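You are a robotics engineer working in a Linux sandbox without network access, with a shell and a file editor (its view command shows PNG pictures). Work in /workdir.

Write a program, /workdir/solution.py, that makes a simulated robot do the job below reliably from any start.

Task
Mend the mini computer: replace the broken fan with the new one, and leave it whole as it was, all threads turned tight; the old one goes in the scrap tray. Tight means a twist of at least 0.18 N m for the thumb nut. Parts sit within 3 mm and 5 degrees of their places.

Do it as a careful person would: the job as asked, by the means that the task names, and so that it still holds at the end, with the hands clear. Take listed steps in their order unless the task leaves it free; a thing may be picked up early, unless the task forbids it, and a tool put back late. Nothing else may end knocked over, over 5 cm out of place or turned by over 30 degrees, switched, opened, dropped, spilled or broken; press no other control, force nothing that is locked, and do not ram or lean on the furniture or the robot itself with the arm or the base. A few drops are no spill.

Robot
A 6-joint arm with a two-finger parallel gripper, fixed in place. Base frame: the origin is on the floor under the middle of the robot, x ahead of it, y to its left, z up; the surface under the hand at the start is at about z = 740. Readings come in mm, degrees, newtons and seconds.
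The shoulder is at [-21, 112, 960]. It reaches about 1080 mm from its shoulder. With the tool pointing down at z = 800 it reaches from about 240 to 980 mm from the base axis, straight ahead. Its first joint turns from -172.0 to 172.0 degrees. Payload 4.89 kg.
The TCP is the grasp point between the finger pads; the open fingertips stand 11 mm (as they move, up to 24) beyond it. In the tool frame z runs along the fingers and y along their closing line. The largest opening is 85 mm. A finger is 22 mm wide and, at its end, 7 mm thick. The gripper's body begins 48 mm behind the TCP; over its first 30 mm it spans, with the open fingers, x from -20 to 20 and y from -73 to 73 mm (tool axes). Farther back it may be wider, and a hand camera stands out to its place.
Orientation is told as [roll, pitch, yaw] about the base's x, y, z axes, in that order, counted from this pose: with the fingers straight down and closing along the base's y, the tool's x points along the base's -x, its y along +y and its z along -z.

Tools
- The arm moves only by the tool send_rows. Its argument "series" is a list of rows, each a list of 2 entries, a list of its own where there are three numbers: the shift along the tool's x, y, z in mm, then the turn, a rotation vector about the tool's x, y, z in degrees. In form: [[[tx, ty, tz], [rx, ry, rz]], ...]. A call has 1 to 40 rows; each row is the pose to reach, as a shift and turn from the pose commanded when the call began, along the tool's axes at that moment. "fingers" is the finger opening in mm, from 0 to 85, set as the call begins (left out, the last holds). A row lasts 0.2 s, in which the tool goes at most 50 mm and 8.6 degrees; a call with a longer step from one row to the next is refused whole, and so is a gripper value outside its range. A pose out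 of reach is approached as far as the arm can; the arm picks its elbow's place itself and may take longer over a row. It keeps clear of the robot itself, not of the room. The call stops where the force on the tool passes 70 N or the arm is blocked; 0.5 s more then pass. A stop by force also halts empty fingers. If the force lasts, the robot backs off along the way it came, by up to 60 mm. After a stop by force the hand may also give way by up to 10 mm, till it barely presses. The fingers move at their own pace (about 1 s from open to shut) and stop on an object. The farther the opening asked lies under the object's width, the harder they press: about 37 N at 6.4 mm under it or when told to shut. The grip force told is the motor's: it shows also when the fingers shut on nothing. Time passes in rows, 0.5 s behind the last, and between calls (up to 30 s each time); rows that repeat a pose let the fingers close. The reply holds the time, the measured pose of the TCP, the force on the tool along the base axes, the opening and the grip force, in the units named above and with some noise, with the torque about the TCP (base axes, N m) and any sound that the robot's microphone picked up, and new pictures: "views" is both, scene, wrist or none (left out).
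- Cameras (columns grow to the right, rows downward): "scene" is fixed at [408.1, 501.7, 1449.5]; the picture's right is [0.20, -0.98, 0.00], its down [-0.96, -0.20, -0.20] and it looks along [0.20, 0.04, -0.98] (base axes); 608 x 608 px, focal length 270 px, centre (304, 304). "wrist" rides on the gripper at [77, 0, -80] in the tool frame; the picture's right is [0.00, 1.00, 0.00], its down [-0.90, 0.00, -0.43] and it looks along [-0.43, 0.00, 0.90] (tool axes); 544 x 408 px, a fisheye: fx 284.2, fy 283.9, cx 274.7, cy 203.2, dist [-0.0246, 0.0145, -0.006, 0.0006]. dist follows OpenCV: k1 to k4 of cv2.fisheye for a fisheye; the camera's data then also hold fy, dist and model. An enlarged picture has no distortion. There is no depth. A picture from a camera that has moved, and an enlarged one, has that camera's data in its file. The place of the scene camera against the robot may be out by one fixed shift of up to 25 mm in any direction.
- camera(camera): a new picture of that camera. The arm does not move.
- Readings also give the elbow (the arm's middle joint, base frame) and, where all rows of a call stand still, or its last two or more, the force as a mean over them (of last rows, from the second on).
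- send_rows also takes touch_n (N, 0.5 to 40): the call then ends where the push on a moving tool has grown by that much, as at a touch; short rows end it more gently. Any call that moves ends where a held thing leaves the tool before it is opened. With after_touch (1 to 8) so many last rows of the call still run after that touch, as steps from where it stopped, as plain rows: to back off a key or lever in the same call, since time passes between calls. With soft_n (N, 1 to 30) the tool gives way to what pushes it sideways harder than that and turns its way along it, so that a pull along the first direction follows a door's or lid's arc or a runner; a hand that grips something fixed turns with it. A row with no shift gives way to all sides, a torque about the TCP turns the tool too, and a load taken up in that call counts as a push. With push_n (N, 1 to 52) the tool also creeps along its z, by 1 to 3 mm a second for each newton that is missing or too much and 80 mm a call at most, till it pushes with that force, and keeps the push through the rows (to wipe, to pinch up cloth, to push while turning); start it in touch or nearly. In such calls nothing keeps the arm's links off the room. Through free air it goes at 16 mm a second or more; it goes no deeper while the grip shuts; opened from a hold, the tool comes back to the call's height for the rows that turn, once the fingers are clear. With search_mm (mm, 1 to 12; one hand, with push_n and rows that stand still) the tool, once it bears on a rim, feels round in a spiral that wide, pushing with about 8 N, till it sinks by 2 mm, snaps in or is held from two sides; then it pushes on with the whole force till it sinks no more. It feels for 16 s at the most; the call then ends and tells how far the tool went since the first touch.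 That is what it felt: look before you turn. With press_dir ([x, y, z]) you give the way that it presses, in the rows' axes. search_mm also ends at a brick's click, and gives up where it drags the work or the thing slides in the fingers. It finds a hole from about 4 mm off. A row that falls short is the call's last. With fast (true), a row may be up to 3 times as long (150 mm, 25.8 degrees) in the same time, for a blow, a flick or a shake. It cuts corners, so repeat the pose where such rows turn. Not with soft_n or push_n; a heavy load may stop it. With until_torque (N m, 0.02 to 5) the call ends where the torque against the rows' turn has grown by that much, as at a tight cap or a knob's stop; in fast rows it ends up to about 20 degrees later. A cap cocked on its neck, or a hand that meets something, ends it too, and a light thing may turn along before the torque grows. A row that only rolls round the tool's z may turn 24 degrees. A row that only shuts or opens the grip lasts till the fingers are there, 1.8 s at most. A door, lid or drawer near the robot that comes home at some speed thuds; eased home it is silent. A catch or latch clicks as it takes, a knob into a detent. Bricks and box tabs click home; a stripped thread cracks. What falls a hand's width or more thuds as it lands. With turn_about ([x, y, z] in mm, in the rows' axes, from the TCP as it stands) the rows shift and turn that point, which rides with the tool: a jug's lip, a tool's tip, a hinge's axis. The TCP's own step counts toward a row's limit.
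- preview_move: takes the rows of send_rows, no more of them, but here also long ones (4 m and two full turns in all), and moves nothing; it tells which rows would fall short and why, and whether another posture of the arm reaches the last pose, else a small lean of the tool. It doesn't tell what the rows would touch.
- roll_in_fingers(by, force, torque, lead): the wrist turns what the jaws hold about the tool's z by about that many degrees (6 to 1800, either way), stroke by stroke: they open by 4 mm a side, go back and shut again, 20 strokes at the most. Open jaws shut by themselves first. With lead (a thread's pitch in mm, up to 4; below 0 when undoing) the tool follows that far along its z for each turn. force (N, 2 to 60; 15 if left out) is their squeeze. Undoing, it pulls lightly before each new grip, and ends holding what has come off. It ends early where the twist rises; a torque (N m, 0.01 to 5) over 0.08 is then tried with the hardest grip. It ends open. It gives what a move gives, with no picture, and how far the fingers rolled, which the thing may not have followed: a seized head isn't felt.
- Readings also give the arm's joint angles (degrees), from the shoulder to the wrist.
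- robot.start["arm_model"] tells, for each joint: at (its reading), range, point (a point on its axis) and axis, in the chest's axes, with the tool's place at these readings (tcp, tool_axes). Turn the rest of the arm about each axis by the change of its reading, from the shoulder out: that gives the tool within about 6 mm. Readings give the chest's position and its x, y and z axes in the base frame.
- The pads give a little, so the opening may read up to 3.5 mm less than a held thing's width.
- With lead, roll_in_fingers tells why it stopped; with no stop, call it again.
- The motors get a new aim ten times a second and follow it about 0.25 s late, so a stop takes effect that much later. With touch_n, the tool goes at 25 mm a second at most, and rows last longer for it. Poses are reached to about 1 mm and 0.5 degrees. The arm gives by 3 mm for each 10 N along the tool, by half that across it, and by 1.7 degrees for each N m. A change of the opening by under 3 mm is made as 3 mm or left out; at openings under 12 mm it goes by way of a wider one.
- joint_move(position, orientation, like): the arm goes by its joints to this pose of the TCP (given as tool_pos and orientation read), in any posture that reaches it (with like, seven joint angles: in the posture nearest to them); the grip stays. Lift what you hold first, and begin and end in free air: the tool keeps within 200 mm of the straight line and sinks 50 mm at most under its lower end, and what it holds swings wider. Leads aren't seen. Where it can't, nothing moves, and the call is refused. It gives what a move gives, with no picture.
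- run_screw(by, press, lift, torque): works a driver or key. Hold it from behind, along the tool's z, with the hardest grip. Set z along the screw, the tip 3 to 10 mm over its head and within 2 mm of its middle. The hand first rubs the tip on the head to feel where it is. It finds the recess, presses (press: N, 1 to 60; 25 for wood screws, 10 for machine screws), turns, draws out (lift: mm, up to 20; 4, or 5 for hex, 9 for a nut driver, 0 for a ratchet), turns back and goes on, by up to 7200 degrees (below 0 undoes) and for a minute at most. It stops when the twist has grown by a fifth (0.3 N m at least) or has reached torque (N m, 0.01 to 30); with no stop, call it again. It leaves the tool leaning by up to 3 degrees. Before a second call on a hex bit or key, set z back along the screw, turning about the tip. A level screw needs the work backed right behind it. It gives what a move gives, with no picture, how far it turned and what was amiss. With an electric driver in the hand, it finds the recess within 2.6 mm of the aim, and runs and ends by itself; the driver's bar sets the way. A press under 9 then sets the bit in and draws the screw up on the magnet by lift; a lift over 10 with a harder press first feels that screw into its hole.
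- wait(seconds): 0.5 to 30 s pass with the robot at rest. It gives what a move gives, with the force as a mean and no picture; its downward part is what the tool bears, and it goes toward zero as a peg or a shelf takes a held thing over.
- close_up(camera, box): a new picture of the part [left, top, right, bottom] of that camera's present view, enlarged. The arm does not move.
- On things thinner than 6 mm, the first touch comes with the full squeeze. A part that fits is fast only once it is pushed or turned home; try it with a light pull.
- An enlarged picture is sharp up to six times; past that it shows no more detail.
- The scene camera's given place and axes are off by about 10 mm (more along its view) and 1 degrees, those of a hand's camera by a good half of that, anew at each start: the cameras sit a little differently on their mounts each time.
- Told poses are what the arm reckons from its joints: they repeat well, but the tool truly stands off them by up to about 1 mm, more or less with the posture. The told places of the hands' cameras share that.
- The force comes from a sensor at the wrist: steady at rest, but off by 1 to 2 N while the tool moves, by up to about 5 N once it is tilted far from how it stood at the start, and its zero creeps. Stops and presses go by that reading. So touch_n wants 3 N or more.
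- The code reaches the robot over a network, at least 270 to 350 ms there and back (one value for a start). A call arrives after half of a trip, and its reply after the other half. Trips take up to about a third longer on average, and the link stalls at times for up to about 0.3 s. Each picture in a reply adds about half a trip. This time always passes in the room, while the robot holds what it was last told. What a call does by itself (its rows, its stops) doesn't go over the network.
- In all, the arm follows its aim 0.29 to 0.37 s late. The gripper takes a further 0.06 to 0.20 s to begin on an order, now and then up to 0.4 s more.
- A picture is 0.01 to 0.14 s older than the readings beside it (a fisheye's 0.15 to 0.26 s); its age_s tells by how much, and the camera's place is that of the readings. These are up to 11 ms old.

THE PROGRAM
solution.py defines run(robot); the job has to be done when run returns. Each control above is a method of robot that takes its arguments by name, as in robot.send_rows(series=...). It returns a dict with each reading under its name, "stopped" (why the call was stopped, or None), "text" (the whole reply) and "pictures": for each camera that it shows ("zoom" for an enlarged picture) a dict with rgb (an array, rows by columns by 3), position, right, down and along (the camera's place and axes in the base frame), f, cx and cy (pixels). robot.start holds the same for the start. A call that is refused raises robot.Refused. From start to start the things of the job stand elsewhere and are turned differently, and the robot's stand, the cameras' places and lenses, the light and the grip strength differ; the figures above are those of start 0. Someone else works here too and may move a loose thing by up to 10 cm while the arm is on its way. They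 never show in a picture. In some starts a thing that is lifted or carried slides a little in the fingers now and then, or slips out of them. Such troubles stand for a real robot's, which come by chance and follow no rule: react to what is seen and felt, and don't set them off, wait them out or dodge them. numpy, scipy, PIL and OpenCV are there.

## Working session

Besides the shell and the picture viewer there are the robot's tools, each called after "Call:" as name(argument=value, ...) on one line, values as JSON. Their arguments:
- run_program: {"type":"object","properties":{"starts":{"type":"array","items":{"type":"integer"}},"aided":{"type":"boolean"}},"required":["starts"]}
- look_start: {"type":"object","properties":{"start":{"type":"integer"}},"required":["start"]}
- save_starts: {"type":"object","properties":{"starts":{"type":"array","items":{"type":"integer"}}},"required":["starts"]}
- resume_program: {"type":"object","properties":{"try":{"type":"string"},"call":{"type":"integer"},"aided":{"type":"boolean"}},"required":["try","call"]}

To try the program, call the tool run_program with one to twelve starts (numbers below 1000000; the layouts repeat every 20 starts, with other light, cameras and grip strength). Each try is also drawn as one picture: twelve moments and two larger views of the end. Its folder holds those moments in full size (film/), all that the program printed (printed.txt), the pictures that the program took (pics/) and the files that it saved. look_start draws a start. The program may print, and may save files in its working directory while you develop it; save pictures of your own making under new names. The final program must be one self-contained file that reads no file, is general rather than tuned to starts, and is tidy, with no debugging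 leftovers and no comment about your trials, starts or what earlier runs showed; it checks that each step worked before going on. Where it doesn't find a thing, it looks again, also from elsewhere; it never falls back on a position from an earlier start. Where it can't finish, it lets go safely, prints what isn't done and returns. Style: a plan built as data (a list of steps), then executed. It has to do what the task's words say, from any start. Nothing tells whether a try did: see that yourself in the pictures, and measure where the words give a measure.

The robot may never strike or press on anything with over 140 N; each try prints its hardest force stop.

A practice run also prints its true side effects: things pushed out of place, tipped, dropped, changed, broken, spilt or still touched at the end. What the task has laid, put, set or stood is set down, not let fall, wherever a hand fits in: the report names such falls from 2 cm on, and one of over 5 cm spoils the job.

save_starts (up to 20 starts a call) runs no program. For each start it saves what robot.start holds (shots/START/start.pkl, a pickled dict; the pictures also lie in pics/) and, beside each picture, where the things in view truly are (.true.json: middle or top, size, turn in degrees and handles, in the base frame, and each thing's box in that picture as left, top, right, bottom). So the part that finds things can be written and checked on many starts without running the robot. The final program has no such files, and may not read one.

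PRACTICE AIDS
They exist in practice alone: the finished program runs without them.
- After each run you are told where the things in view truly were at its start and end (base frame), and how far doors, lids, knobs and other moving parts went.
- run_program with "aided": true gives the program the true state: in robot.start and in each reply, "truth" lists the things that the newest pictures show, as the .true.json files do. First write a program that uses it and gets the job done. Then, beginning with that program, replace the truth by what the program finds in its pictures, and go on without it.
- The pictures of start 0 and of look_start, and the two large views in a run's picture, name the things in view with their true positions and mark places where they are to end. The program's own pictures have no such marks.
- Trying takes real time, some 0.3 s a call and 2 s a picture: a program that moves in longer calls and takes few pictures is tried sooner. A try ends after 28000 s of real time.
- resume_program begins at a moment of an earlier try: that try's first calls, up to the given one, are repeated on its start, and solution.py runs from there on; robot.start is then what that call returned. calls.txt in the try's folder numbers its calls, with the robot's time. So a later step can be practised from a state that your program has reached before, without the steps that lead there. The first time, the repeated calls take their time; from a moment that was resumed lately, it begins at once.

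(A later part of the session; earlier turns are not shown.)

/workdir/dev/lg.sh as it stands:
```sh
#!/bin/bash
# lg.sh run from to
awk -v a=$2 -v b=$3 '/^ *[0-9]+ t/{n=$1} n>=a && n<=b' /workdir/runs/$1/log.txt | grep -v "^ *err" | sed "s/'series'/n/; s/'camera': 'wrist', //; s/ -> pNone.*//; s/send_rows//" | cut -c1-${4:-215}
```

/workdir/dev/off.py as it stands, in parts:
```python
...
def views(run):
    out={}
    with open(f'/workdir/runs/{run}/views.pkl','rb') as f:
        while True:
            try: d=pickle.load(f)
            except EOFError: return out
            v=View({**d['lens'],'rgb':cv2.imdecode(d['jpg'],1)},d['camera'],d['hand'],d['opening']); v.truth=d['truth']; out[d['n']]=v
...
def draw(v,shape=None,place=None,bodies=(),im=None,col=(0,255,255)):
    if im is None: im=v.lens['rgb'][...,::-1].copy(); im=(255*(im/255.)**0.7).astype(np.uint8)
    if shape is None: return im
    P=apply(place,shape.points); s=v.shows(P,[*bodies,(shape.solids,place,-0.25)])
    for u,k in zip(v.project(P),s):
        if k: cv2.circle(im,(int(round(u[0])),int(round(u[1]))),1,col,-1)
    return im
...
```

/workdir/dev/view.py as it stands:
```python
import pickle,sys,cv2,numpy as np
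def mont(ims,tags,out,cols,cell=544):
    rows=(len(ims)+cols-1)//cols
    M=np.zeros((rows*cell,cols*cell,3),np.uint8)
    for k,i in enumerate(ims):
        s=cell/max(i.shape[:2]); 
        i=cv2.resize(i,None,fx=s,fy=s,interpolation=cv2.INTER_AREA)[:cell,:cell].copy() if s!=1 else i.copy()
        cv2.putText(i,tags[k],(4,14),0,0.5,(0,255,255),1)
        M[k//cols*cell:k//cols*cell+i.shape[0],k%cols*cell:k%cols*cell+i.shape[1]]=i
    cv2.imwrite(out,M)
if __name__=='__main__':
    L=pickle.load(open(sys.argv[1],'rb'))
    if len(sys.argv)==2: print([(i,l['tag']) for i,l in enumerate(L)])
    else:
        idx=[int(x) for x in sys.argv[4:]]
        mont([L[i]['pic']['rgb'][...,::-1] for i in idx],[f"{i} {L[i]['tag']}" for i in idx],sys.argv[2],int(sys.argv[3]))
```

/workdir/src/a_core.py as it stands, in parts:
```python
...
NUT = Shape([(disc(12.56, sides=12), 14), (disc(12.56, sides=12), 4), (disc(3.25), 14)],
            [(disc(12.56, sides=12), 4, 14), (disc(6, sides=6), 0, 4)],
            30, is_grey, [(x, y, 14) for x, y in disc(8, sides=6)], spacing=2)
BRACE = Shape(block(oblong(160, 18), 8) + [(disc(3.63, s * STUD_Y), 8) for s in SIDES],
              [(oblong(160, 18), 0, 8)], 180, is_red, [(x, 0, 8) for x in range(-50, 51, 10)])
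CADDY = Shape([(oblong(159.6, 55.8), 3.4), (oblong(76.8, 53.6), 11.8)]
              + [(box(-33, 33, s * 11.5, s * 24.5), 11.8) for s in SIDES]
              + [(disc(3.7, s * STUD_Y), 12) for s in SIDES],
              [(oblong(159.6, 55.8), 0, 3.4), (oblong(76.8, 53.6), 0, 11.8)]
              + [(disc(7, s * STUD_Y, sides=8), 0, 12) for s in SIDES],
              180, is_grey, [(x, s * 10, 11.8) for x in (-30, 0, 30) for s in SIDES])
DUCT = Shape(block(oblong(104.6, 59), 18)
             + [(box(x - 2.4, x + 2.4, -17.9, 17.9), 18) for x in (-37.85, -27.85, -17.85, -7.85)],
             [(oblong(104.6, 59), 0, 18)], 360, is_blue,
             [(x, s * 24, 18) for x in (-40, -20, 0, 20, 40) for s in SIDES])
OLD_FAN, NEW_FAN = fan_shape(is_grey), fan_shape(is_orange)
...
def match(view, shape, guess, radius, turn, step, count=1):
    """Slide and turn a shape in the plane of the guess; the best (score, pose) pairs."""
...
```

Call:
run_program(starts=[5,6,7,8,9,10,11,12,13,14,15,16], aided=true)

```text
start 5: the program ran to its end; ended at 278 s after 116 calls; force stops 0; side effects: none; picture: runs/020_start5/film.png
truly, at the start (base frame, mm): new fan middle [686.0, 452.0, 747.0], turned -114.0 degrees; drive caddy middle [738.0, 300.0, 783.0], turned -90.0 degrees; red brace middle [738.0, 300.0, 792.0], turned -90.0 degrees; blue air duct middle [761.0, 300.0, 767.0], turned -90.0 degrees; thumb nut middle [738.0, 368.0, 803.0], turned -90.0 degrees; thumb nut middle [738.0, 232.0, 803.0], turned -90.0 degrees; scrap tray top [808.0, 530.0, 744.0], turned -90.0 degrees
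truly, at the end (base frame, mm): new fan middle [686.0, 452.0, 747.0], turned -114.0 degrees; drive caddy middle [738.0, 300.0, 783.0], turned -90.0 degrees; red brace middle [738.0, 300.0, 792.0], turned -90.0 degrees; blue air duct middle [761.0, 300.0, 767.0], turned -90.0 degrees; thumb nut middle [753.0, 417.0, 747.0], turned -135.0 degrees; thumb nut middle [621.0, 315.0, 747.0], turned -135.0 degrees; scrap tray top [808.0, 530.0, 744.0], turned -90.0 degrees; open computer case middle [738.0, 300.0, 772.0], turned -90.0 degrees; mini computer leaflet middle [986.0, 331.0, 873.0], turned -93.0 degrees; scrap tray middle [808.0, 530.0, 755.0], turned -90.0 degrees
  call 116 Trying to take off the brace: the arm was stopped: stopped in row 1: the held thing left the tool; the commanded pose is now the measured one.
  call 116 Trying to take off the brace: the brace has slipped out of the fingers.
  call 116 Trying to take off the brace: there is no room for the fingers round the brace.
  call 116 Trying to take off the brace: there is no room for the fingers round the brace.
  call 116 Trying to take off the brace: there is no room for the fingers round the brace.
  call 116 Trying to take off the brace: there is no room for the fingers round the brace.
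Not done: take off the brace; take off the drive caddy; take off the air duct; put the broken fan in the scrap tray; fit the new fan; fit the air duct; fit the drive caddy; fit the brace; screw on the right thumb nut; screw on the left thumb nut; tighten the right thumb nut; tighten the left thumb nut; take the hand away.

start 6: the program ran to its end; ended at 297 s after 131 calls; force stops 0; side effects: none; picture: runs/020_start6/film.png
truly, at the start (base frame, mm): new fan middle [536.0, 475.0, 747.0], turned 120.0 degrees; drive caddy middle [688.0, 300.0, 783.0], turned -90.0 degrees; red brace middle [688.0, 300.0, 792.0], turned -90.0 degrees; blue air duct middle [711.0, 300.0, 767.0], turned -90.0 degrees; thumb nut middle [688.0, 368.0, 803.0], turned -90.0 degrees; thumb nut middle [688.0, 232.0, 803.0], turned -90.0 degrees; scrap tray top [658.0, 555.0, 744.0], turned -99.0 degrees; open computer case middle [688.0, 300.0, 772.0], turned -90.0 degrees; mini computer leaflet middle [902.0, 183.0, 873.0], turned -89.0 degrees
truly, at the end (base frame, mm): new fan middle [536.0, 475.0, 747.0], turned 120.0 degrees; drive caddy middle [689.0, 287.0, 795.0], turned -88.0 degrees; red brace middle [733.0, 435.0, 744.0], turned 0.0 degrees; blue air duct middle [711.0, 300.0, 767.0], turned -90.0 degrees; thumb nut middle [607.0, 430.0, 747.0], turned -45.0 degrees; thumb nut middle [571.0, 231.0, 747.0], turned -45.0 degrees; scrap tray top [658.0, 555.0, 744.0], turned -99.0 degrees; open computer case middle [688.0, 300.0, 772.0], turned -90.0 degrees; mini computer leaflet middle [902.0, 183.0, 873.0], turned -89.0 degrees; scrap tray middle [658.0, 555.0, 755.0], turned -99.0 degrees; new display panel middle [678.0, -155.0, 765.0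], turned 0.0 degrees
  call 131 Trying to take off the drive caddy: the arm was stopped: stopped in row 4: the held thing left the tool; the commanded pose is now the measured one.
  call 131 Trying to take off the drive caddy: the drive caddy has slipped out of the fingers.
  call 131 Trying to take off the drive caddy: there is no room for the fingers round the drive caddy.
  call 131 Trying to take off the drive caddy: there is no room for the fingers round the drive caddy.
  call 131 Trying to take off the drive caddy: there is no room for the fingers round the drive caddy.
  call 131 Trying to take off the drive caddy: there is no room for the fingers round the drive caddy.
Not done: take off the drive caddy; take off the air duct; put the broken fan in the scrap tray; fit the new fan; fit the air duct; fit the drive caddy; fit the brace; screw on the right thumb nut; screw on the left thumb nut; tighten the right thumb nut; tighten the left thumb nut; take the hand away.

start 7: the program ran to its end; ended at 853 s after 403 calls; force stops 0; side effects: none; picture: runs/020_start7/film.png
truly, at the start (base frame, mm): new fan middle [547.0, 501.0, 747.0], turned 105.0 degrees; drive caddy middle [638.0, 250.0, 783.0], turned -90.0 degrees; red brace middle [638.0, 250.0, 792.0], turned -90.0 degrees; blue air duct middle [661.0, 250.0, 767.0], turned -90.0 degrees; thumb nut middle [638.0, 318.0, 803.0], turned -90.0 degrees; thumb nut middle [638.0, 182.0, 803.0], turned -90.0 degrees; scrap tray top [708.0, 480.0, 744.0], turned -90.0 degrees; new display panel middle [628.0, -205.0, 765.0], turned 0.0 degrees
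truly, at the end (base frame, mm): drive caddy middle [637.0, 251.0, 783.0], turned -90.0 degrees; red brace middle [637.0, 251.0, 792.0], turned -90.0 degrees; blue air duct middle [660.0, 251.0, 767.0], turned -90.0 degrees; thumb nut middle [637.0, 318.0, 803.0], turned -82.0 degrees; thumb nut middle [637.0, 182.0, 803.0], turned 11.0 degrees; broken fan middle [708.0, 480.0, 751.0], turned -90.0 degrees; scrap tray top [708.0, 480.0, 744.0], turned -90.0 degrees; open computer case middle [637.0, 250.0, 772.0], turned -90.0 degrees; scrap tray middle [708.0, 480.0, 755.0], turned -90.0 degrees
  call 194 Trying to fit the air duct: the arm was stopped: stopped in row 7: the force on the tool changed by as much as was asked; the commanded pose now lies on the row's line, as far along as the tool got.
  call 199 Trying to fit the air duct: the air duct was not where it had been.
The right thumb nut is tightened to 0.30 N m.
The left thumb nut is tightened to 0.35 N m.
The computer is mended.

start 8: the program ran to its end; ended at 277 s after 115 calls; force stops 0; side effects: none; picture: runs/020_start8/film.png
truly, at the start (base frame, mm): new fan middle [524.0, 338.0, 747.0], turned -100.0 degrees; drive caddy middle [638.0, 200.0, 783.0], turned -90.0 degrees; red brace middle [638.0, 200.0, 792.0], turned -90.0 degrees; blue air duct middle [661.0, 200.0, 767.0], turned -90.0 degrees; thumb nut middle [638.0, 268.0, 803.0], turned -90.0 degrees; thumb nut middle [638.0, 132.0, 803.0], turned -90.0 degrees; scrap tray top [708.0, 430.0, 744.0], turned -90.0 degrees; scrap tray middle [708.0, 430.0, 755.0], turned -90.0 degrees; open computer case middle [638.0, 200.0, 772.0], turned -90.0 degrees
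truly, at the end (base frame, mm): new fan middle [524.0, 338.0, 747.0], turned -100.0 degrees; drive caddy middle [638.0, 200.0, 783.0], turned -90.0 degrees; red brace middle [528.0, 202.0, 744.0], turned -84.0 degrees; blue air duct middle [661.0, 200.0, 767.0], turned -90.0 degrees; thumb nut middle [635.0, 318.0, 747.0], turned -105.0 degrees; thumb nut middle [508.0, 72.0, 747.0], turned -45.0 degrees; scrap tray top [708.0, 430.0, 744.0], turned -90.0 degrees; open computer case middle [638.0, 200.0, 772.0], turned -90.0 degrees; scrap tray middle [708.0, 430.0, 755.0], turned -90.0 degrees
  call 110 Trying to take off the brace: the arm was stopped: stopped in row 7: the held thing left the tool; the commanded pose is now the measured one.
  call 110 Trying to take off the brace: the brace has slipped out of the fingers.
  call 115 Trying to take off the brace: the brace was not where it had been.
  call 115 Trying to take off the brace: there is no room for the fingers round the brace.
  call 115 Trying to take off the brace: there is no room for the fingers round the brace.
  call 115 Trying to take off the brace: there is no room for the fingers round the brace.
Not done: take off the brace; take off the drive caddy; take off the air duct; put the broken fan in the scrap tray; fit the new fan; fit the air duct; fit the drive caddy; fit the brace; screw on the right thumb nut; screw on the left thumb nut; tighten the right thumb nut; tighten the left thumb nut; take the hand away.

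start 9: the program ran to its end; ended at 878 s after 402 calls; force stops 0; side effects: none; picture: runs/020_start9/film.png
truly, at the start (base frame, mm): new fan middle [559.0, 450.0, 747.0], turned -140.0 degrees; drive caddy middle [638.0, 300.0, 783.0], turned -90.0 degrees; red brace middle [638.0, 300.0, 792.0], turned -90.0 degrees; blue air duct middle [661.0, 300.0, 767.0], turned -90.0 degrees; thumb nut middle [638.0, 368.0, 803.0], turned -90.0 degrees; thumb nut middle [638.0, 232.0, 803.0], turned -90.0 degrees; scrap tray top [708.0, 530.0, 744.0], turned -90.0 degrees
truly, at the end (base frame, mm): drive caddy middle [638.0, 300.0, 783.0], turned -90.0 degrees; red brace middle [638.0, 300.0, 792.0], turned -90.0 degrees; blue air duct middle [661.0, 300.0, 767.0], turned -90.0 degrees; thumb nut middle [638.0, 368.0, 803.0], turned -27.0 degrees; thumb nut middle [638.0, 232.0, 803.0], turned -89.0 degrees; broken fan middle [707.0, 531.0, 751.0], turned -90.0 degrees; scrap tray top [708.0, 530.0, 744.0], turned -90.0 degrees; open computer case middle [638.0, 300.0, 772.0], turned -90.0 degrees; scrap tray middle [708.0, 530.0, 755.0], turned -90.0 degrees
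The right thumb nut is tightened to 0.30 N m.
The left thumb nut is tightened to 0.31 N m.
The computer is mended.

start 10: the program ran to its end; ended at 889 s after 425 calls; force stops 0; side effects: none; picture: runs/020_start10/film.png
truly, at the start (base frame, mm): new fan middle [547.0, 451.0, 747.0], turned -69.0 degrees; drive caddy middle [638.0, 250.0, 783.0], turned -90.0 degrees; red brace middle [638.0, 250.0, 792.0], turned -90.0 degrees; blue air duct middle [661.0, 250.0, 767.0], turned -90.0 degrees; thumb nut middle [638.0, 318.0, 803.0], turned -90.0 degrees; thumb nut middle [638.0, 182.0, 803.0], turned -90.0 degrees; scrap tray top [708.0, 480.0, 744.0], turned -90.0 degrees; open computer case middle [638.0, 250.0, 772.0], turned -90.0 degrees
truly, at the end (base frame, mm): drive caddy middle [638.0, 250.0, 783.0], turned -90.0 degrees; red brace middle [637.0, 250.0, 792.0], turned -91.0 degrees; blue air duct middle [660.0, 250.0, 767.0], turned -90.0 degrees; thumb nut middle [637.0, 318.0, 803.0], turned 91.0 degrees; thumb nut middle [637.0, 182.0, 803.0], turned 156.0 degrees; broken fan middle [707.0, 481.0, 751.0], turned -90.0 degrees; scrap tray top [708.0, 480.0, 744.0], turned -90.0 degrees; open computer case middle [637.0, 250.0, 772.0], turned -90.0 degrees; scrap tray middle [708.0, 480.0, 755.0], turned -90.0 degrees
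  call 253 Trying to fit the brace: the brace stopped 16.4 mm over its seat.
The right thumb nut is tightened to 0.34 N m.
The left thumb nut is tightened to 0.38 N m.
The computer is mended.

start 11: the program ran to its end; ended at 558 s after 272 calls; force stops 0; side effects: mc brace is still touched; picture: runs/020_start11/film.png
truly, at the start (base frame, mm): new fan middle [560.0, 406.0, 747.0], turned 36.0 degrees; drive caddy middle [688.0, 200.0, 783.0], turned -90.0 degrees; red brace middle [688.0, 200.0, 792.0], turned -90.0 degrees; blue air duct middle [711.0, 200.0, 767.0], turned -90.0 degrees; thumb nut middle [688.0, 268.0, 803.0], turned -90.0 degrees; thumb nut middle [688.0, 132.0, 803.0], turned -90.0 degrees; scrap tray top [758.0, 430.0, 744.0], turned -90.0 degrees; open computer case middle [688.0, 200.0, 772.0], turned -90.0 degrees
truly, at the end (base frame, mm): drive caddy middle [687.0, 200.0, 783.0], turned -90.0 degrees; red brace middle [554.0, 280.0, 835.0], turned -90.0 degrees; blue air duct middle [711.0, 200.0, 767.0], turned -90.0 degrees; thumb nut middle [685.0, 317.0, 747.0], turned 135.0 degrees; thumb nut middle [607.0, -13.0, 747.0], turned -75.0 degrees; broken fan middle [758.0, 430.0, 751.0], turned -90.0 degrees; open computer case middle [688.0, 200.0, 772.0], turned -90.0 degrees; scrap tray middle [758.0, 430.0, 755.0], turned -90.0 degrees; mini computer leaflet middle [932.0, 277.0, 873.0], turned -93.0 degrees
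  call 245 Trying to fit the brace: the brace sits askew in the fingers.
  call 248 Trying to fit the brace: the brace sits askew in the fingers.
  call 251 Trying to fit the brace: the brace sits askew in the fingers.
  call 254 Trying to fit the brace: the brace sits askew in the fingers.
  call 257 Trying to fit the brace: the brace sits askew in the fingers.
  call 260 Trying to fit the brace: the brace sits askew in the fingers.
  call 262 Trying to let go: the brace sits askew in the fingers.
  call 264 Trying to let go: the brace sits askew in the fingers.
  call 266 Trying to let go: the brace sits askew in the fingers.
  call 268 Trying to let go: the brace sits askew in the fingers.
  call 270 Trying to let go: the brace sits askew in the fingers.
  call 272 Trying to let go: the brace sits askew in the fingers.
Not done: fit the brace; screw on the right thumb nut; screw on the left thumb nut; tighten the right thumb nut; tighten the left thumb nut; take the hand away.

start 12: the program ran to its end; ended at 888 s after 408 calls; force stops 0; side effects: none; picture: runs/020_start12/film.png
truly, at the start (base frame, mm): new fan middle [556.0, 574.0, 747.0], turned -108.0 degrees; drive caddy middle [638.0, 350.0, 783.0], turned -90.0 degrees; red brace middle [638.0, 350.0, 792.0], turned -90.0 degrees; blue air duct middle [661.0, 350.0, 767.0], turned -90.0 degrees; thumb nut middle [638.0, 418.0, 803.0], turned -90.0 degrees; thumb nut middle [638.0, 282.0, 803.0], turned -90.0 degrees; scrap tray top [680.0, 525.0, 744.0], turned 167.0 degrees
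truly, at the end (base frame, mm): drive caddy middle [638.0, 351.0, 783.0], turned -91.0 degrees; red brace middle [638.0, 352.0, 792.0], turned -91.0 degrees; blue air duct middle [661.0, 351.0, 767.0], turned -91.0 degrees; thumb nut middle [639.0, 419.0, 803.0], turned 76.0 degrees; thumb nut middle [638.0, 283.0, 803.0], turned 42.0 degrees; broken fan middle [680.0, 526.0, 751.0], turned -13.0 degrees; scrap tray top [680.0, 525.0, 744.0], turned 167.0 degrees; open computer case middle [638.0, 351.0, 772.0], turned -90.0 degrees; scrap tray middle [680.0, 525.0, 755.0], turned 167.0 degrees
  call 168 Trying to put the broken fan in the scrap tray: the tray was not where it had been.
  call 176 Trying to put the broken fan in the scrap tray: the tray was not where it had been.
The right thumb nut is tightened to 0.32 N m.
The left thumb nut is tightened to 0.31 N m.
The computer is mended.

start 13: the program ran to its end; ended at 885 s after 412 calls; force stops 0; side effects: none; picture: runs/020_start13/film.png
truly, at the start (base frame, mm): new fan middle [635.0, 635.0, 747.0], turned -84.0 degrees; drive caddy middle [638.0, 250.0, 783.0], turned -90.0 degrees; red brace middle [638.0, 250.0, 792.0], turned -90.0 degrees; blue air duct middle [661.0, 250.0, 767.0], turned -90.0 degrees; thumb nut middle [638.0, 318.0, 803.0], turned -90.0 degrees; thumb nut middle [638.0, 182.0, 803.0], turned -90.0 degrees; scrap tray top [671.0, 411.0, 744.0], turned -172.0 degrees
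truly, at the end (base frame, mm): drive caddy middle [638.0, 251.0, 783.0], turned -90.0 degrees; red brace middle [638.0, 250.0, 792.0], turned -90.0 degrees; blue air duct middle [660.0, 250.0, 767.0], turned -90.0 degrees; thumb nut middle [638.0, 318.0, 803.0], turned 72.0 degrees; thumb nut middle [638.0, 182.0, 803.0], turned -80.0 degrees; broken fan middle [670.0, 411.0, 751.0], turned 8.0 degrees; scrap tray top [671.0, 411.0, 744.0], turned -172.0 degrees; open computer case middle [638.0, 250.0, 772.0], turned -90.0 degrees; scrap tray middle [671.0, 411.0, 755.0], turned -172.0 degrees
  call 270 Trying to screw on the right thumb nut: the fingers have not closed on the right thumb nut.
  call 275 Trying to screw on the right thumb nut: the right thumb nut was not where it had been.
The right thumb nut is tightened to 0.31 N m.
The left thumb nut is tightened to 0.32 N m.
The computer is mended.

start 14: the program ran to its end; ended at 912 s after 413 calls; force stops 0; side effects: none; picture: runs/020_start14/film.png
truly, at the start (base frame, mm): new fan middle [522.0, 544.0, 747.0], turned -133.0 degrees; drive caddy middle [638.0, 350.0, 783.0], turned -90.0 degrees; red brace middle [638.0, 350.0, 792.0], turned -90.0 degrees; blue air duct middle [661.0, 350.0, 767.0], turned -90.0 degrees; thumb nut middle [638.0, 418.0, 803.0], turned -90.0 degrees; thumb nut middle [638.0, 282.0, 803.0], turned -90.0 degrees; scrap tray top [671.0, 528.0, 744.0], turned -170.0 degrees
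truly, at the end (base frame, mm): drive caddy middle [637.0, 352.0, 783.0], turned -90.0 degrees; red brace middle [638.0, 352.0, 792.0], turned -90.0 degrees; blue air duct middle [661.0, 351.0, 768.0], turned -90.0 degrees; thumb nut middle [638.0, 419.0, 803.0], turned -80.0 degrees; thumb nut middle [637.0, 283.0, 803.0], turned 38.0 degrees; broken fan middle [670.0, 528.0, 751.0], turned 11.0 degrees; scrap tray top [671.0, 528.0, 744.0], turned -170.0 degrees; open computer case middle [638.0, 351.0, 772.0], turned -90.0 degrees; scrap tray middle [671.0, 528.0, 755.0], turned -170.0 degrees
  call 208 Trying to fit the air duct: the air duct stopped 4.9 mm over its seat.
The right thumb nut is tightened to 0.36 N m.
The left thumb nut is tightened to 0.33 N m.
The computer is mended.

start 15: the program ran to its end; ended at 862 s after 389 calls; force stops 0; side effects: none; picture: runs/020_start15/film.png
truly, at the start (base frame, mm): new fan middle [512.0, 618.0, 747.0], turned -23.0 degrees; drive caddy middle [638.0, 300.0, 783.0], turned -90.0 degrees; red brace middle [638.0, 300.0, 792.0], turned -90.0 degrees; blue air duct middle [661.0, 300.0, 767.0], turned -90.0 degrees; thumb nut middle [638.0, 368.0, 803.0], turned -90.0 degrees; thumb nut middle [638.0, 232.0, 803.0], turned -90.0 degrees; scrap tray top [661.0, 514.0, 744.0], turned 28.0 degrees; new display panel middle [628.0, -155.0, 765.0], turned 0.0 degrees
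truly, at the end (base frame, mm): drive caddy middle [637.0, 300.0, 783.0], turned -90.0 degrees; red brace middle [637.0, 300.0, 792.0], turned -90.0 degrees; blue air duct middle [660.0, 300.0, 767.0], turned -90.0 degrees; thumb nut middle [637.0, 368.0, 803.0], turned -60.0 degrees; thumb nut middle [637.0, 232.0, 803.0], turned -79.0 degrees; broken fan middle [660.0, 517.0, 751.0], turned -152.0 degrees; scrap tray top [661.0, 514.0, 744.0], turned 28.0 degrees; open computer case middle [637.0, 300.0, 772.0], turned -90.0 degrees; scrap tray middle [661.0, 514.0, 755.0], turned 28.0 degrees
The right thumb nut is tightened to 0.31 N m.
The left thumb nut is tightened to 0.31 N m.
The computer is mended.

start 16: the program ran to its end; ended at 873 s after 401 calls; force stops 0; side effects: none; picture: runs/020_start16/film.png
truly, at the start (base frame, mm): new fan middle [625.0, 544.0, 747.0], turned 162.0 degrees; drive caddy middle [738.0, 250.0, 783.0], turned -90.0 degrees; red brace middle [738.0, 250.0, 792.0], turned -90.0 degrees; blue air duct middle [761.0, 250.0, 767.0], turned -90.0 degrees; thumb nut middle [738.0, 318.0, 803.0], turned -90.0 degrees; thumb nut middle [738.0, 182.0, 803.0], turned -90.0 degrees; scrap tray top [774.0, 431.0, 744.0], turned 77.0 degrees
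truly, at the end (base frame, mm): drive caddy middle [737.0, 250.0, 783.0], turned -90.0 degrees; red brace middle [737.0, 249.0, 792.0], turned -90.0 degrees; blue air duct middle [760.0, 250.0, 767.0], turned -90.0 degrees; thumb nut middle [737.0, 318.0, 803.0], turned 75.0 degrees; thumb nut middle [737.0, 182.0, 803.0], turned -84.0 degrees; broken fan middle [774.0, 431.0, 751.0], turned -103.0 degrees; scrap tray top [774.0, 431.0, 744.0], turned 77.0 degrees; open computer case middle [737.0, 250.0, 772.0], turned -90.0 degrees; scrap tray middle [774.0, 431.0, 755.0], turned 77.0 degrees
The right thumb nut is tightened to 0.32 N m.
The left thumb nut is tightened to 0.31 N m.
The computer is mended.
```

```bash
cd /workdir && dev/lg.sh 020_start5 113 117; echo .....6; dev/lg.sh 020_start6 128 132; echo .....8;  dev/lg.sh 020_start8 107 116; echo ....11; dev/lg.sh 020_start11 233 248
```

```text
 113 t272.1  {n: 2, 'end': [-0.0, -0.0, -3.0, -0.0, 0.0, 0.0]} -> p[737.3, 299.0, 816.6] o[-0.4, -0.3, 89.9] F[-0.6, 0.3, -1.0] T[-0.05, -0.07, -0.01] w17.9 g37.6 j-76.6 
 114 t273.4  {n: 2, 'end': [-0.0, -0.0, -1.5, -0.0, 0.0, 0.0]} -> p[737.3, 298.8, 817.9] o[-0.4, -0.3, 89.9] F[-0.5, 0.5, -1.2] T[-0.07, -0.05, -0.01] w17.9 g38.4 j-76.6 
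 115 t276.5  {n: 11, 'touch_n': 5, 'end': [-0.1, -0.2, -37.6, -0.0, 0.0, 0.0]} -> p[737.1, 299.0, 855.7] o[-0.4, -0.3, 89.9] F[-0.4, 0.3, -0.6] T[-0.04, -0.04, -0.02] w17.2 g0.8 j-76.6 
 116 t277.4  {n: 8, 'end': [111.1, 129.4, -0.9, -0.3, 0.1, 0.0]} -> p[735.7, 297.4, 856.4] o[-0.5, -0.3, 89.9] F[-0.7, 0.5, -0.2] T[-0.07, -0.08, -0.01] w7.5 g0.2 j-76.7 stopped in row 1: the held thing left the too
TROUBLE Trouble('the arm was stopped: stopped in row 1: the held thing left the tool; the commanded pose is now the measured one')
TROUBLE Trouble('the brace has slipped out of the fingers')
TROUBLE Trouble('there is no room for the fingers round the brace')
TROUBLE Trouble('there is no room for the fingers round the brace')
TROUBLE Trouble('there is no room for the fingers round the brace')
TROUBLE Trouble('there is no room for the fingers round the brace')
##### let go
===== let go state 116 mount [-83.63, -0.16, 82.46, 154.1, -0.58, 89.62] bench 739.89 case [737.5, 300.06, 739.89, 0.0, 0.0, -0.06]
.....6
 128 t290.7  {n: 2, 'end': [0.0, 0.0, -3.0, 0.0, 0.0, 0.0]} -> p[687.6, 300.5, 804.6] o[0.0, 0.4, 89.5] F[0.4, 0.0, -1.2] T[0.02, 0.05, 0.01] w54.0 g36.9 j-74.9 
 129 t292.0  {n: 2, 'end': [0.0, 0.0, -1.5, 0.0, 0.0, 0.0]} -> p[687.8, 300.4, 806.3] o[0.0, 0.4, 89.5] F[0.1, 0.1, -1.5] T[0.0, 0.04, 0.02] w54.0 g36.8 j-74.8 
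 130 t295.7  {n: 14, 'touch_n': 5, 'end': [0.2, 0.1, -49.8, 0.0, 0.0, 0.0]} -> p[687.6, 300.7, 856.2] o[0.0, 0.4, 89.5] F[0.5, -0.1, -1.8] T[0.03, 0.07, -0.03] w54.0 g36.8 j-74.8 
 131 t297.2  {n: 9, 'end': [201.5, 98.8, 0.8, 0.1, -0.2, 0.1]} -> p[647.6, 218.7, 856.6] o[-0.2, 0.1, 89.5] F[-0.1, -0.3, 0.3] T[0.08, 0.0, -0.02] w43.9 g0.2 j-81.4 stopped in row 4: the held thing left the tool; th
TROUBLE Trouble('the arm was stopped: stopped in row 4: the held thing left the tool; the commanded pose is now the measured one')
TROUBLE Trouble('the drive caddy has slipped out of the fingers')
TROUBLE Trouble('there is no room for the fingers round the drive caddy')
TROUBLE Trouble('there is no room for the fingers round the drive caddy')
TROUBLE Trouble('there is no room for the fingers round the drive caddy')
TROUBLE Trouble('there is no room for the fingers round the drive caddy')
##### let go
===== let go state 131 mount [-75.71, -4.28, 71.07, 154.59, 0.37, 89.74] bench 740.22 case [688.28, 300.31, 740.22, 0.0, 0.0, -0.15]
.....8
 107 t262.6  {n: 2, 'end': [-0.0, -0.0, -3.0, -0.0, -0.0, -0.0]} -> p[638.0, 199.5, 816.9] o[0.0, -0.4, 89.8] F[0.7, 0.3, -0.9] T[-0.04, 0.1, 0.01] w18.0 g31.6 j-83.6 
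 108 t264.0  {n: 2, 'end': [-0.0, -0.0, -1.5, -0.0, -0.0, -0.0]} -> p[638.1, 199.5, 818.8] o[0.0, -0.4, 89.8] F[0.7, 0.0, -0.8] T[0.0, 0.09, -0.01] w18.0 g30.7 j-83.6 
 109 t267.3  {n: 11, 'touch_n': 5, 'end': [-0.1, -0.1, -37.7, -0.0, -0.0, -0.0]} -> p[638.1, 199.6, 856.4] o[0.0, -0.4, 89.8] F[1.7, 0.8, -1.5] T[-0.11, 0.24, -0.01] w18.0 g31.7 j-83.6 
 110 t269.5  {n: 7, 'end': [-3.6, 135.2, -0.3, -0.1, 0.1, 0.3]} -> p[502.8, 202.8, 856.5] o[-0.1, 0.0, 89.8] F[1.8, 0.8, -0.6] T[-0.1, 0.25, 0.0] w7.7 g0.1 j-81.2 heard: thud stopped in row 7: the held thing left th
TROUBLE Trouble('the arm was stopped: stopped in row 7: the held thing left the tool; the commanded pose is now the measured one')
TROUBLE Trouble('the brace has slipped out of the fingers')
 111 t271.3  {n: 4, 'fingers': 28, 'end': [-0.3, -0.4, 0.0, -0.1, 0.1, 0.1]} -> p[502.8, 202.9, 856.6] o[0.0, 0.0, 89.8] F[1.7, 0.4, -0.7] T[-0.04, 0.25, 0.0] w27.6 g0.1 j-81.2 
 112 tNone close_up {'box': [230, 49, 302, 283]}
        true red brace (528.0, 202.0, 744.0) -84.0 0
      refine BRACE [518.19, 200.11, 740.28, -0.0, 0.0, 104.49] 0.11 hand: [-2.74, -15.4, -116.32, -0.0, 0.0, 14.69]
 113 t274.4  {n: 4, 'fingers': 85, 'end': [0.0, 0.0, 0.0, 0.0, 0.0, 58.8]} -> p[502.8, 202.9, 856.6] o[0.0, 0.0, 30.7] F[1.2, 0.6, -0.4] T[-0.07, 0.16, 0.0] w85.2 g0.0 j-22.1 
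 114 t276.7  {n: 7, 'fingers': 85, 'end': [42.8, 25.8, -104.0, 0.0, 0.0, 31.1]} -> p[453.0, 203.2, 960.1] o[-0.1, -0.2, 0.0] F[1.2, -0.3, -1.4] T[0.04, 0.18, -0.02] w85.2 g0.1 j9.8 
 115 tNone camera {'camera': 'wrist'}
      refine BRACE [527.83, 201.95, 740.28, 0.0, 0.0, -84.01] 1.0 hand: [74.07, -0.86, -220.08, -0.19, 0.12, -84.01]
      refine BRACE [553.22, 208.84, 740.28, -0.0, 0.0, -90.38] 0.46 hand: [99.45, 6.02, -220.15, -0.2, 0.1, -90.38]
      refine BRACE [652.7, 401.02, 740.28, 0.0, 0.0, 35.36] 0.0 hand: [198.93, 198.2, -220.17, 0.2, 0.11, 35.36]
      refine BRACE [553.13, 193.05, 740.28, 0.0, 0.0, 89.76] 0.45 hand: [99.36, -9.77, -220.18, 0.2, -0.1, 89.76]
      refine BRACE [529.39, 186.98, 740.28, 0.0, 0.0, -84.02] 0.72 hand: [75.62, -15.84, -220.11, -0.19, 0.12, -84.02]
      refine BRACE [526.95, 210.38, 740.28, 0.0, -0.0, -83.96] 0.76 hand: [73.18, 7.57, -220.06, -0.19, 0.12, -83.96]
TROUBLE Trouble('the brace was not where it had been')
TROUBLE Trouble('there is no room for the fingers round the brace')
TROUBLE Trouble('there is no room for the fingers round the brace')
TROUBLE Trouble('there is no room for the fingers round the brace')
##### let go
===== let go state 115 mount [-70.61, 3.5, 78.1, 154.66, -0.28, 89.37] bench 740.28 case [638.44, 200.14, 740.28, 0.0, 0.0, -0.11]
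....11
 233 t504.2  {n: 1, 'fingers': 64.0, 'end': [-0.0, 0.0, 0.0, 0.0, 0.0, -0.0]} -> p[686.8, 199.9, 802.4] o[-0.2, 0.3, 90.1] F[-0.2, 0.3, 1.21] T[-0.07, -0.01, 0.02] w64.4 g0.1 j-84.1 
 234 t507.3  {n: 11, 'touch_n': 5, 'end': [0.3, -0.2, -54.0, 0.0, 0.0, -0.0]} -> p[686.8, 199.9, 856.6] o[-0.2, 0.3, 90.1] F[0.0, -0.1, 0.6] T[-0.01, 0.01, 0.01] w64.4 g0.1 j-84.1 
===== fit the drive caddy state 234 mount [-76.01, -1.84, 84.07, 154.29, -0.11, 89.76] bench 740.3 case [687.25, 200.88, 740.3, 0.0, 0.0, 0.21]
##### fit the brace
 235 t509.6  {n: 7, 'fingers': 28, 'end': [-4.2, 133.7, -0.4, -0.2, -0.3, 0.3]} -> p[552.8, 203.9, 856.0] o[-0.1, -0.1, 90.1] F[-0.1, 0.4, 1.0] T[-0.07, -0.01, -0.01] w28.4 g0.0 j-82.2 
 236 tNone close_up {'box': [242, 49, 312, 281]}
        true drive caddy (687.0, 200.0, 783.0) -90.0 0
      refine BRACE [551.98, 203.41, 740.3, -0.0, 0.0, 90.05] 0.89 hand: [-0.69, 1.02, -115.7, 0.1, 0.1, -0.05]
 237 t512.1  {n: 5, 'end': [0.4, 0.8, 57.9, 0.0, 0.0, -0.0]} -> p[552.4, 203.0, 798.4] o[-0.1, -0.1, 90.1] F[0.5, 0.5, 1.7] T[-0.1, 0.06, 0.02] w28.4 g0.0 j-82.3 
 238 t513.4  {n: 2, 'end': [-0.3, 0.3, 1.2, -0.1, 0.1, 0.0]} -> p[551.8, 203.8, 797.7] o[-0.1, -0.1, 90.1] F[-0.1, 0.2, 1.0] T[-0.05, -0.01, 0.03] w28.4 g0.0 j-82.2 
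 239 t514.7  {n: 2, 'end': [0.3, -0.1, 1.6, -0.1, 0.1, 0.0]} -> p[552.6, 203.3, 795.6] o[-0.1, -0.1, 90.1] F[0.3, 0.8, 1.2] T[-0.13, 0.03, 0.02] w28.4 g0.1 j-82.3 
 240 t517.4  {n: 9, 'touch_n': 4, 'end': [-0.1, -0.1, 30.0, -0.0, 0.0, 0.0]} -> p[552.2, 204.0, 765.5] o[-0.1, -0.1, 90.1] F[-0.1, -0.3, 1.1] T[0.02, -0.02, 0.01] w28.4 g0.1 j-82.2 
 241 t519.1  {n: 1, 'fingers': 8.0, 'end': [-0.0, 0.0, 0.0, -0.0, 0.0, 0.0]} -> p[552.2, 203.9, 765.4] o[0.3, 0.3, 90.1] F[-0.07, 0.25, 1.28] T[-0.12, -0.05, 0.03] w18.0 g37.3 j-82.1 
 242 t524.4  {n: 22, 'touch_n': 5, 'end': [0.2, 0.2, -90.7, -0.0, 0.0, 0.0]} -> p[551.9, 203.2, 856.1] o[0.2, 0.3, 90.1] F[-0.6, 0.0, 0.2] T[-0.05, -0.1, 0.02] w18.0 g37.1 j-82.1 
 243 t526.7  {n: 7, 'end': [2.0, -135.7, -0.3, 0.1, -0.1, -0.3]} -> p[688.0, 201.0, 856.4] o[-0.1, 0.0, 90.1] F[0.1, 0.1, 0.7] T[-0.09, 0.03, 0.01] w18.0 g37.5 j-84.1 
 244 tNone close_up {'box': [118, 49, 435, 322]}
        true red brace (689.0, 277.0, 835.0) -90.0 0
      refine CASE [687.41, 200.9, 740.3, 0.0, 0.0, 0.23] 0.93 hand: [-0.1, 0.8, -116.09, 0.0, 0.1, -89.87]
 245 tNone close_up {'box': [239, 50, 320, 361]}
      refine BRACE [687.76, 198.37, 831.28, -0.43, 0.65, 89.31] 0.36 hand: [-2.63, 0.28, -25.12, -0.33, 0.65, -0.79]
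      refine BRACE [687.85, 198.2, 832.56, -0.57, 2.95, 89.35] 0.33 hand: [-2.8, 0.19, -23.84, -0.47, 2.95, -0.74]
      refine BRACE [688.74, 198.25, 828.22, -0.08, -3.07, 90.35] 0.42 hand: [-2.75, -0.68, -28.18, 0.02, -3.07, 0.24]
      refine BRACE [687.53, 202.15, 832.3, -1.01, 3.26, 88.83] 0.33 hand: [1.15, 0.51, -24.1, -0.91, 3.26, -1.27]
      refine BRACE [688.65, 198.58, 826.61, -0.25, -20.16, 88.79] 0.38 hand: [-2.42, -0.59, -29.79, -0.14, -20.16, -1.34]
      refine BRACE [688.38, 197.88, 824.83, -0.13, -5.81, 89.99] 0.42 hand: [-3.13, -0.32, -31.57, -0.03, -5.81, -0.12]
      refine BRACE [687.77, 198.34, 831.05, -0.47, 0.87, 89.31] 0.36 hand: [-2.66, 0.28, -25.35, -0.37, 0.87, -0.79]
      refine BRACE [688.37, 198.78, 824.37, -0.26, -6.51, 89.97] 0.37 hand: [-2.22, -0.31, -32.03, -0.16, -6.51, -0.14]
      refine BRACE [687.7, 202.2, 831.71, -1.86, 2.89, 88.8] 0.37 hand: [1.2, 0.34, -24.69, -1.76, 2.89, -1.3]
      refine BRACE [688.35, 199.25, 823.23, -0.56, -17.72, 89.1] 0.36 hand: [-1.75, -0.29, -33.17, -0.45, -17.72, -1.03]
      refine BRACE [688.4, 197.86, 824.3, -0.12, -5.85, 89.99] 0.42 hand: [-3.14, -0.34, -32.1, -0.02, -5.85, -0.12]
      refine BRACE [688.33, 197.88, 824.75, -0.18, -5.48, 89.93] 0.36 hand: [-3.12, -0.27, -31.65, -0.08, -5.48, -0.18]
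      refine BRACE [688.07, 199.41, 820.23, -0.33, -11.1, 89.63] 0.34 hand: [-1.59, -0.0, -36.17, -0.23, -11.09, -0.49]
      refine BRACE [687.9, 202.01, 827.88, -2.06, 5.35, 88.62] 0.36 hand: [1.01, 0.14, -28.52, -1.96, 5.35, -1.47]
      refine BRACE [687.97, 199.91, 819.44, -0.46, -14.53, 89.45] 0.37 hand: [-1.09, 0.1, -36.96, -0.36, -14.53, -0.68]
TROUBLE Trouble('the brace sits askew in the fingers')
 246 t529.7  {n: 4, 'end': [-0.0, -0.2, 0.0, 0.0, 0.0, -0.0]} -> p[687.9, 201.0, 856.3] o[0.0, 0.1, 90.1] F[0.2, 0.0, 0.9] T[-0.08, 0.04, 0.02] w18.0 g37.2 j-84.1 
 247 tNone close_up {'box': [118, 49, 434, 322]}
      refine CASE [687.2, 200.69, 740.29, 0.0, 0.0, 0.23] 0.93 hand: [-0.1, 0.7, -116.01, 0.1, 0.0, -89.87]
 248 tNone close_up {'box': [239, 50, 320, 361]}
      refine BRACE [687.61, 198.28, 830.97, -0.33, 0.6, 89.31] 0.39 hand: [-2.67, 0.29, -25.33, -0.33, 0.5, -0.79]
      refine BRACE [687.7, 198.15, 831.65, -0.54, 2.46, 89.33] 0.36 hand: [-2.81, 0.21, -24.66, -0.54, 2.36, -0.77]
      refine BRACE [688.44, 198.01, 826.5, 0.05, -4.68, 90.24] 0.39 hand: [-2.94, -0.53, -29.81, 0.05, -4.78, 0.14]
      refine BRACE [687.72, 202.16, 833.1, -0.62, 3.85, 89.31] 0.29 hand: [1.2, 0.17, -23.2, -0.62, 3.75, -0.79]
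      refine BRACE [688.5, 198.59, 826.69, -0.16, -19.73, 88.76] 0.35 hand: [-2.36, -0.59, -29.62, -0.15, -19.83, -1.34]
      refine BRACE [688.26, 197.85, 824.93, 0.0, -5.5, 90.03] 0.4 hand: [-3.1, -0.35, -31.37, 0.0, -5.6, -0.07]
      refine BRACE [687.61, 198.26, 830.78, -0.37, 0.72, 89.32] 0.37 hand: [-2.7, 0.29, -25.53, -0.36, 0.62, -0.78]
      refine BRACE [688.23, 198.73, 824.45, -0.15, -6.25, 89.99] 0.38 hand: [-2.22, -0.33, -31.85, -0.15, -6.35, -0.11]
      refine BRACE [687.54, 202.12, 831.54, -2.05, 3.05, 88.79] 0.38 hand: [1.16, 0.35, -24.76, -2.05, 2.95, -1.31]
      refine BRACE [688.2, 199.21, 823.24, -0.43, -17.44, 89.06] 0.36 hand: [-1.73, -0.29, -33.06, -0.43, -17.54, -1.05]
      refine BRACE [688.28, 197.82, 824.42, 0.01, -5.51, 90.03] 0.39 hand: [-3.13, -0.37, -31.89, 0.01, -5.61, -0.07]
      refine BRACE [687.43, 198.15, 827.51, -0.45, -2.21, 89.15] 0.38 hand: [-2.8, 0.48, -28.8, -0.45, -2.31, -0.95]
      refine BRACE [687.91, 199.31, 820.11, -0.24, -11.15, 89.63] 0.35 hand: [-1.63, -0.01, -36.19, -0.24, -11.25, -0.47]
      refine BRACE [687.58, 201.78, 830.52, -2.04, 4.69, 88.65] 0.35 hand: [0.82, 0.32, -25.78, -2.04, 4.59, -1.45]
      refine BRACE [687.8, 199.86, 819.29, -0.35, -14.15, 89.42] 0.38 hand: [-1.08, 0.1, -37.01, -0.35, -14.25, -0.68]
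TROUBLE Trouble('the brace sits askew in the fingers')
```

```bash
cd /workdir && cat > /tmp/t.py <<'EOF'
import sys; sys.path.insert(0,'/workdir/dev')
from off import *
ims=[]
for s in (5,6,8,11):
    im=cv2.imread(f'runs/020_start{s}/film.png'); ims.append(im[600:,640:])
cv2.imwrite('m1.png',np.vstack([np.hstack(ims[:2]),np.hstack(ims[2:])]))
V=views('020_start11'); a=[draw(V[n]) for n in (235,244,245)]
h=700
a=[cv2.resize(i,(int(i.shape[1]*h/i.shape[0]),h)) for i in a]
cv2.imwrite('m2.png',np.hstack(a))
EOF
python3 /tmp/t.py
```

```text
Traceback (most recent call last):
  File "/tmp/t.py", line 7, in <module>
    V=views('020_start11'); a=[draw(V[n]) for n in (235,244,245)]
                                    ~^^^
KeyError: 235
```

View /workdir/m1.png

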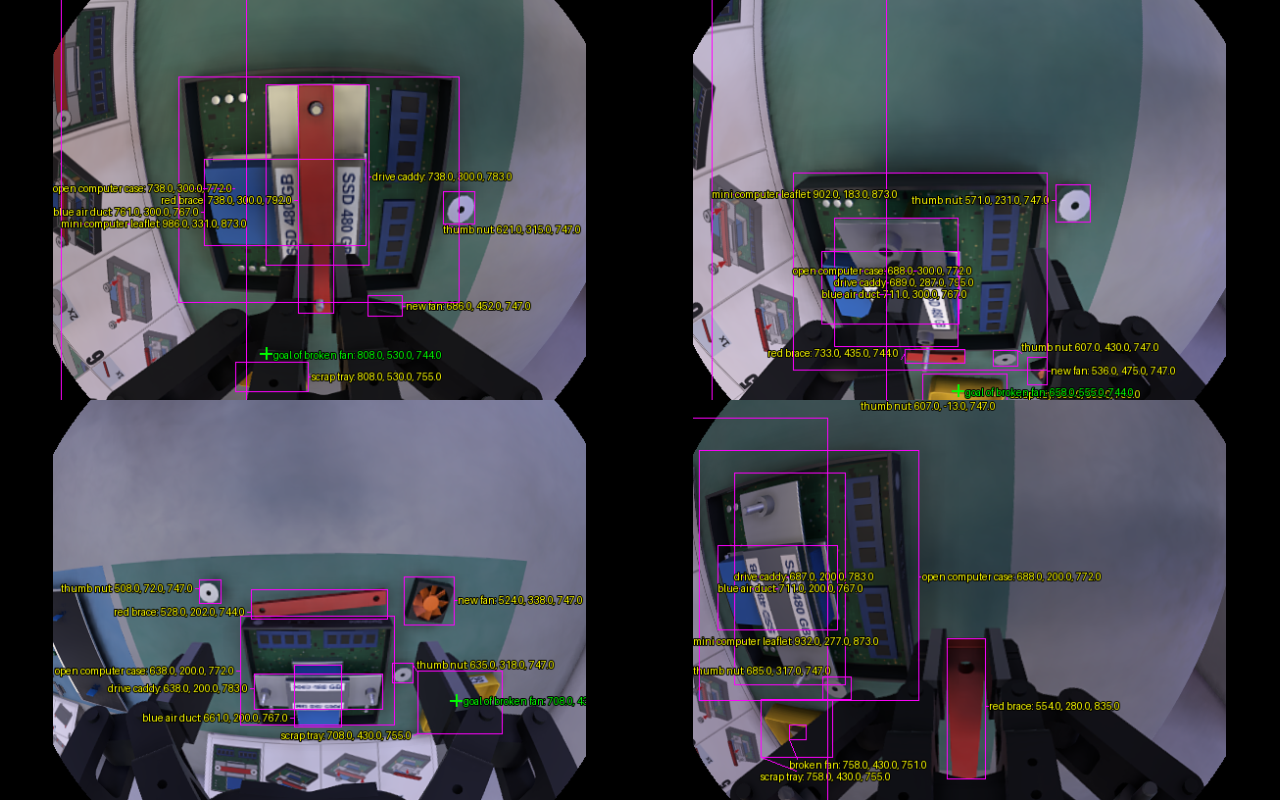

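```bash
cd /workdir && cat > dev/held.py <<'EOF'
import re,sys,glob
for run in sorted(sum([glob.glob(f'/workdir/runs/{p}_start*') for p in sys.argv[1:]],[])):
    n=0; last={}; step=''
    for l in open(run+'/log.txt'):
        m=re.match(r' *(\d+) t',l)
        if m: n=int(m[1])
        if l.startswith('#####'): step=l[6:].strip()
        m=re.match(r' *refine (\w+) (\[.*?\]) ([\d.]+) hand: (\[.*\])',l)
        if m:
            h=eval(m[4])
            if abs(h[2])<45 and (n not in last or float(m[3])>=last[n][2]-0.03): last[n]=(step,m[1],float(m[3]),h)
    nom=dict(NUT=-27.5,BRACE=-25.5,CADDY=-24.5,DUCT=-24.5,OLD_FAN=-26,NEW_FAN=-26)
    for n,(step,name,ag,h) in last.items():
        if name in nom and (abs(h[0])>1.5 or abs(h[2]-nom[name])>1.5 or abs(h[3])>1 or abs(h[4])>1 or ag<0.7): print(run[-11:],n,step,ag,h)
EOF
python3 dev/held.py 019 020 | grep -v start11
```

```text
/019_start2 189 fit the new fan 0.79 [0.79, -0.21, -26.64, -0.19, 1.24, -0.07]
/019_start2 191 fit the new fan 0.83 [1.11, -0.21, -27.03, -0.45, 1.09, -0.26]
/019_start2 231 fit the drive caddy 0.9 [0.52, -0.16, -26.33, 0.24, -0.41, 0.18]
/019_start2 233 fit the drive caddy 0.88 [0.5, -0.2, -26.2, 0.15, -0.33, 0.19]
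/019_start3 132 take off the brace 0.94 [-0.69, 0.24, -27.05, 0.23, -1.28, -0.24]
/019_start3 216 fit the new fan 0.81 [-0.49, 0.24, -26.72, -1.28, 0.45, -89.88]
/019_start3 218 fit the new fan 0.78 [0.54, 0.19, -28.08, 0.83, -0.41, -90.28]
/019_start4 59 take off the right thumb nut 1.0 [-0.49, -0.21, -25.2, -0.0, 0.0, 142.71]
/019_start4 188 fit the new fan 0.83 [-0.38, -0.15, -27.52, -1.56, -0.23, -90.11]
/019_start4 190 fit the new fan 0.79 [-0.34, -0.16, -27.54, -1.55, 0.24, -89.78]
/019_start4 230 fit the drive caddy 0.88 [0.05, -0.13, -29.04, 0.37, -0.25, 0.06]
/019_start4 232 fit the drive caddy 0.95 [-0.02, -0.18, -28.97, 0.09, -0.17, 0.07]
020_start10 117 take off the brace 0.93 [-0.64, -0.05, -27.15, -0.25, -0.22, 0.1]
020_start10 185 fit the new fan 0.82 [0.25, 0.1, -26.99, -0.04, 1.15, -0.01]
020_start10 187 fit the new fan 0.77 [0.81, 0.0, -27.81, -0.31, -0.65, -0.07]
020_start10 257 fit the brace 0.92 [-0.29, -0.26, -25.86, 1.97, -0.02, -179.88]
020_start10 259 fit the brace 0.87 [-0.21, -0.29, -25.98, 2.47, 0.03, -179.89]
020_start12 180 put the broken fan in the scrap tray 0.81 [0.22, 0.01, -31.24, -0.09, 0.86, 0.0]
020_start12 195 fit the new fan 0.8 [0.3, 0.08, -27.06, -1.32, -0.18, -90.29]
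020_start12 197 fit the new fan 0.76 [0.56, -0.01, -27.45, -1.21, -0.07, -90.24]
020_start13 192 fit the new fan 0.88 [0.3, -0.13, -27.74, -0.05, -0.4, 0.15]
020_start13 194 fit the new fan 0.84 [0.52, -0.08, -27.98, -0.15, -0.54, 0.05]
020_start14 112 take off the brace 0.93 [0.79, -0.09, -27.23, 0.09, -0.8, 0.04]
020_start14 181 fit the new fan 0.85 [0.1, -0.13, -27.17, -1.09, 0.32, -89.9]
020_start14 183 fit the new fan 0.74 [0.98, -0.2, -28.39, 1.0, -0.9, -90.48]
020_start14 212 fit the air duct 0.98 [0.11, -0.23, -28.63, 0.0, 0.01, 0.18]
020_start14 214 fit the air duct 0.99 [-0.07, -0.16, -31.36, 0.04, 0.37, 0.18]
020_start14 275 screw on the right thumb nut 0.97 [-2.26, -0.2, -26.39, 0.0, 0.0, -82.14]
020_start14 277 screw on the right thumb nut 0.98 [-1.86, -0.1, -26.75, 0.99, 0.49, -82.12]
020_start15 171 put the broken fan in the scrap tray 0.78 [0.7, 0.04, -27.66, 0.23, -0.98, 0.23]
020_start15 187 fit the new fan 0.79 [-0.27, -0.04, -26.55, -1.32, -0.15, -89.92]
020_start15 189 fit the new fan 0.83 [-0.2, -0.03, -26.67, -1.33, -0.14, -89.97]
020_start16 184 fit the new fan 0.84 [-0.65, -0.03, -26.53, -1.37, 0.9, -89.48]
020_start16 186 fit the new fan 0.79 [-0.66, 0.03, -26.55, -1.38, 1.17, -89.34]
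/020_start6 114 take off the brace 0.87 [0.16, 0.15, -27.04, -0.02, -0.72, 0.11]
/020_start7 112 take off the brace 0.89 [0.81, 0.07, -26.33, 1.81, -0.79, 0.04]
/020_start7 180 fit the new fan 0.81 [1.6, 0.0, -29.43, 0.04, -0.97, -0.14]
/020_start7 182 fit the new fan 0.79 [1.47, -0.1, -29.21, -0.4, -0.89, -0.39]
/020_start7 255 fit the brace 0.79 [-0.02, 0.04, -25.93, 1.06, 0.09, 0.08]
/020_start7 314 screw on the left thumb nut 1.0 [-1.58, -0.25, -27.31, 0.0, -0.0, 143.48]
/020_start7 316 screw on the left thumb nut 0.98 [-1.56, -0.27, -27.37, 0.0, -0.0, 143.55]
/020_start9 184 fit the new fan 0.78 [1.32, -0.1, -27.19, -0.04, -1.38, -0.44]
/020_start9 186 fit the new fan 0.8 [1.61, -0.13, -28.34, 0.59, -0.64, 0.04]
```

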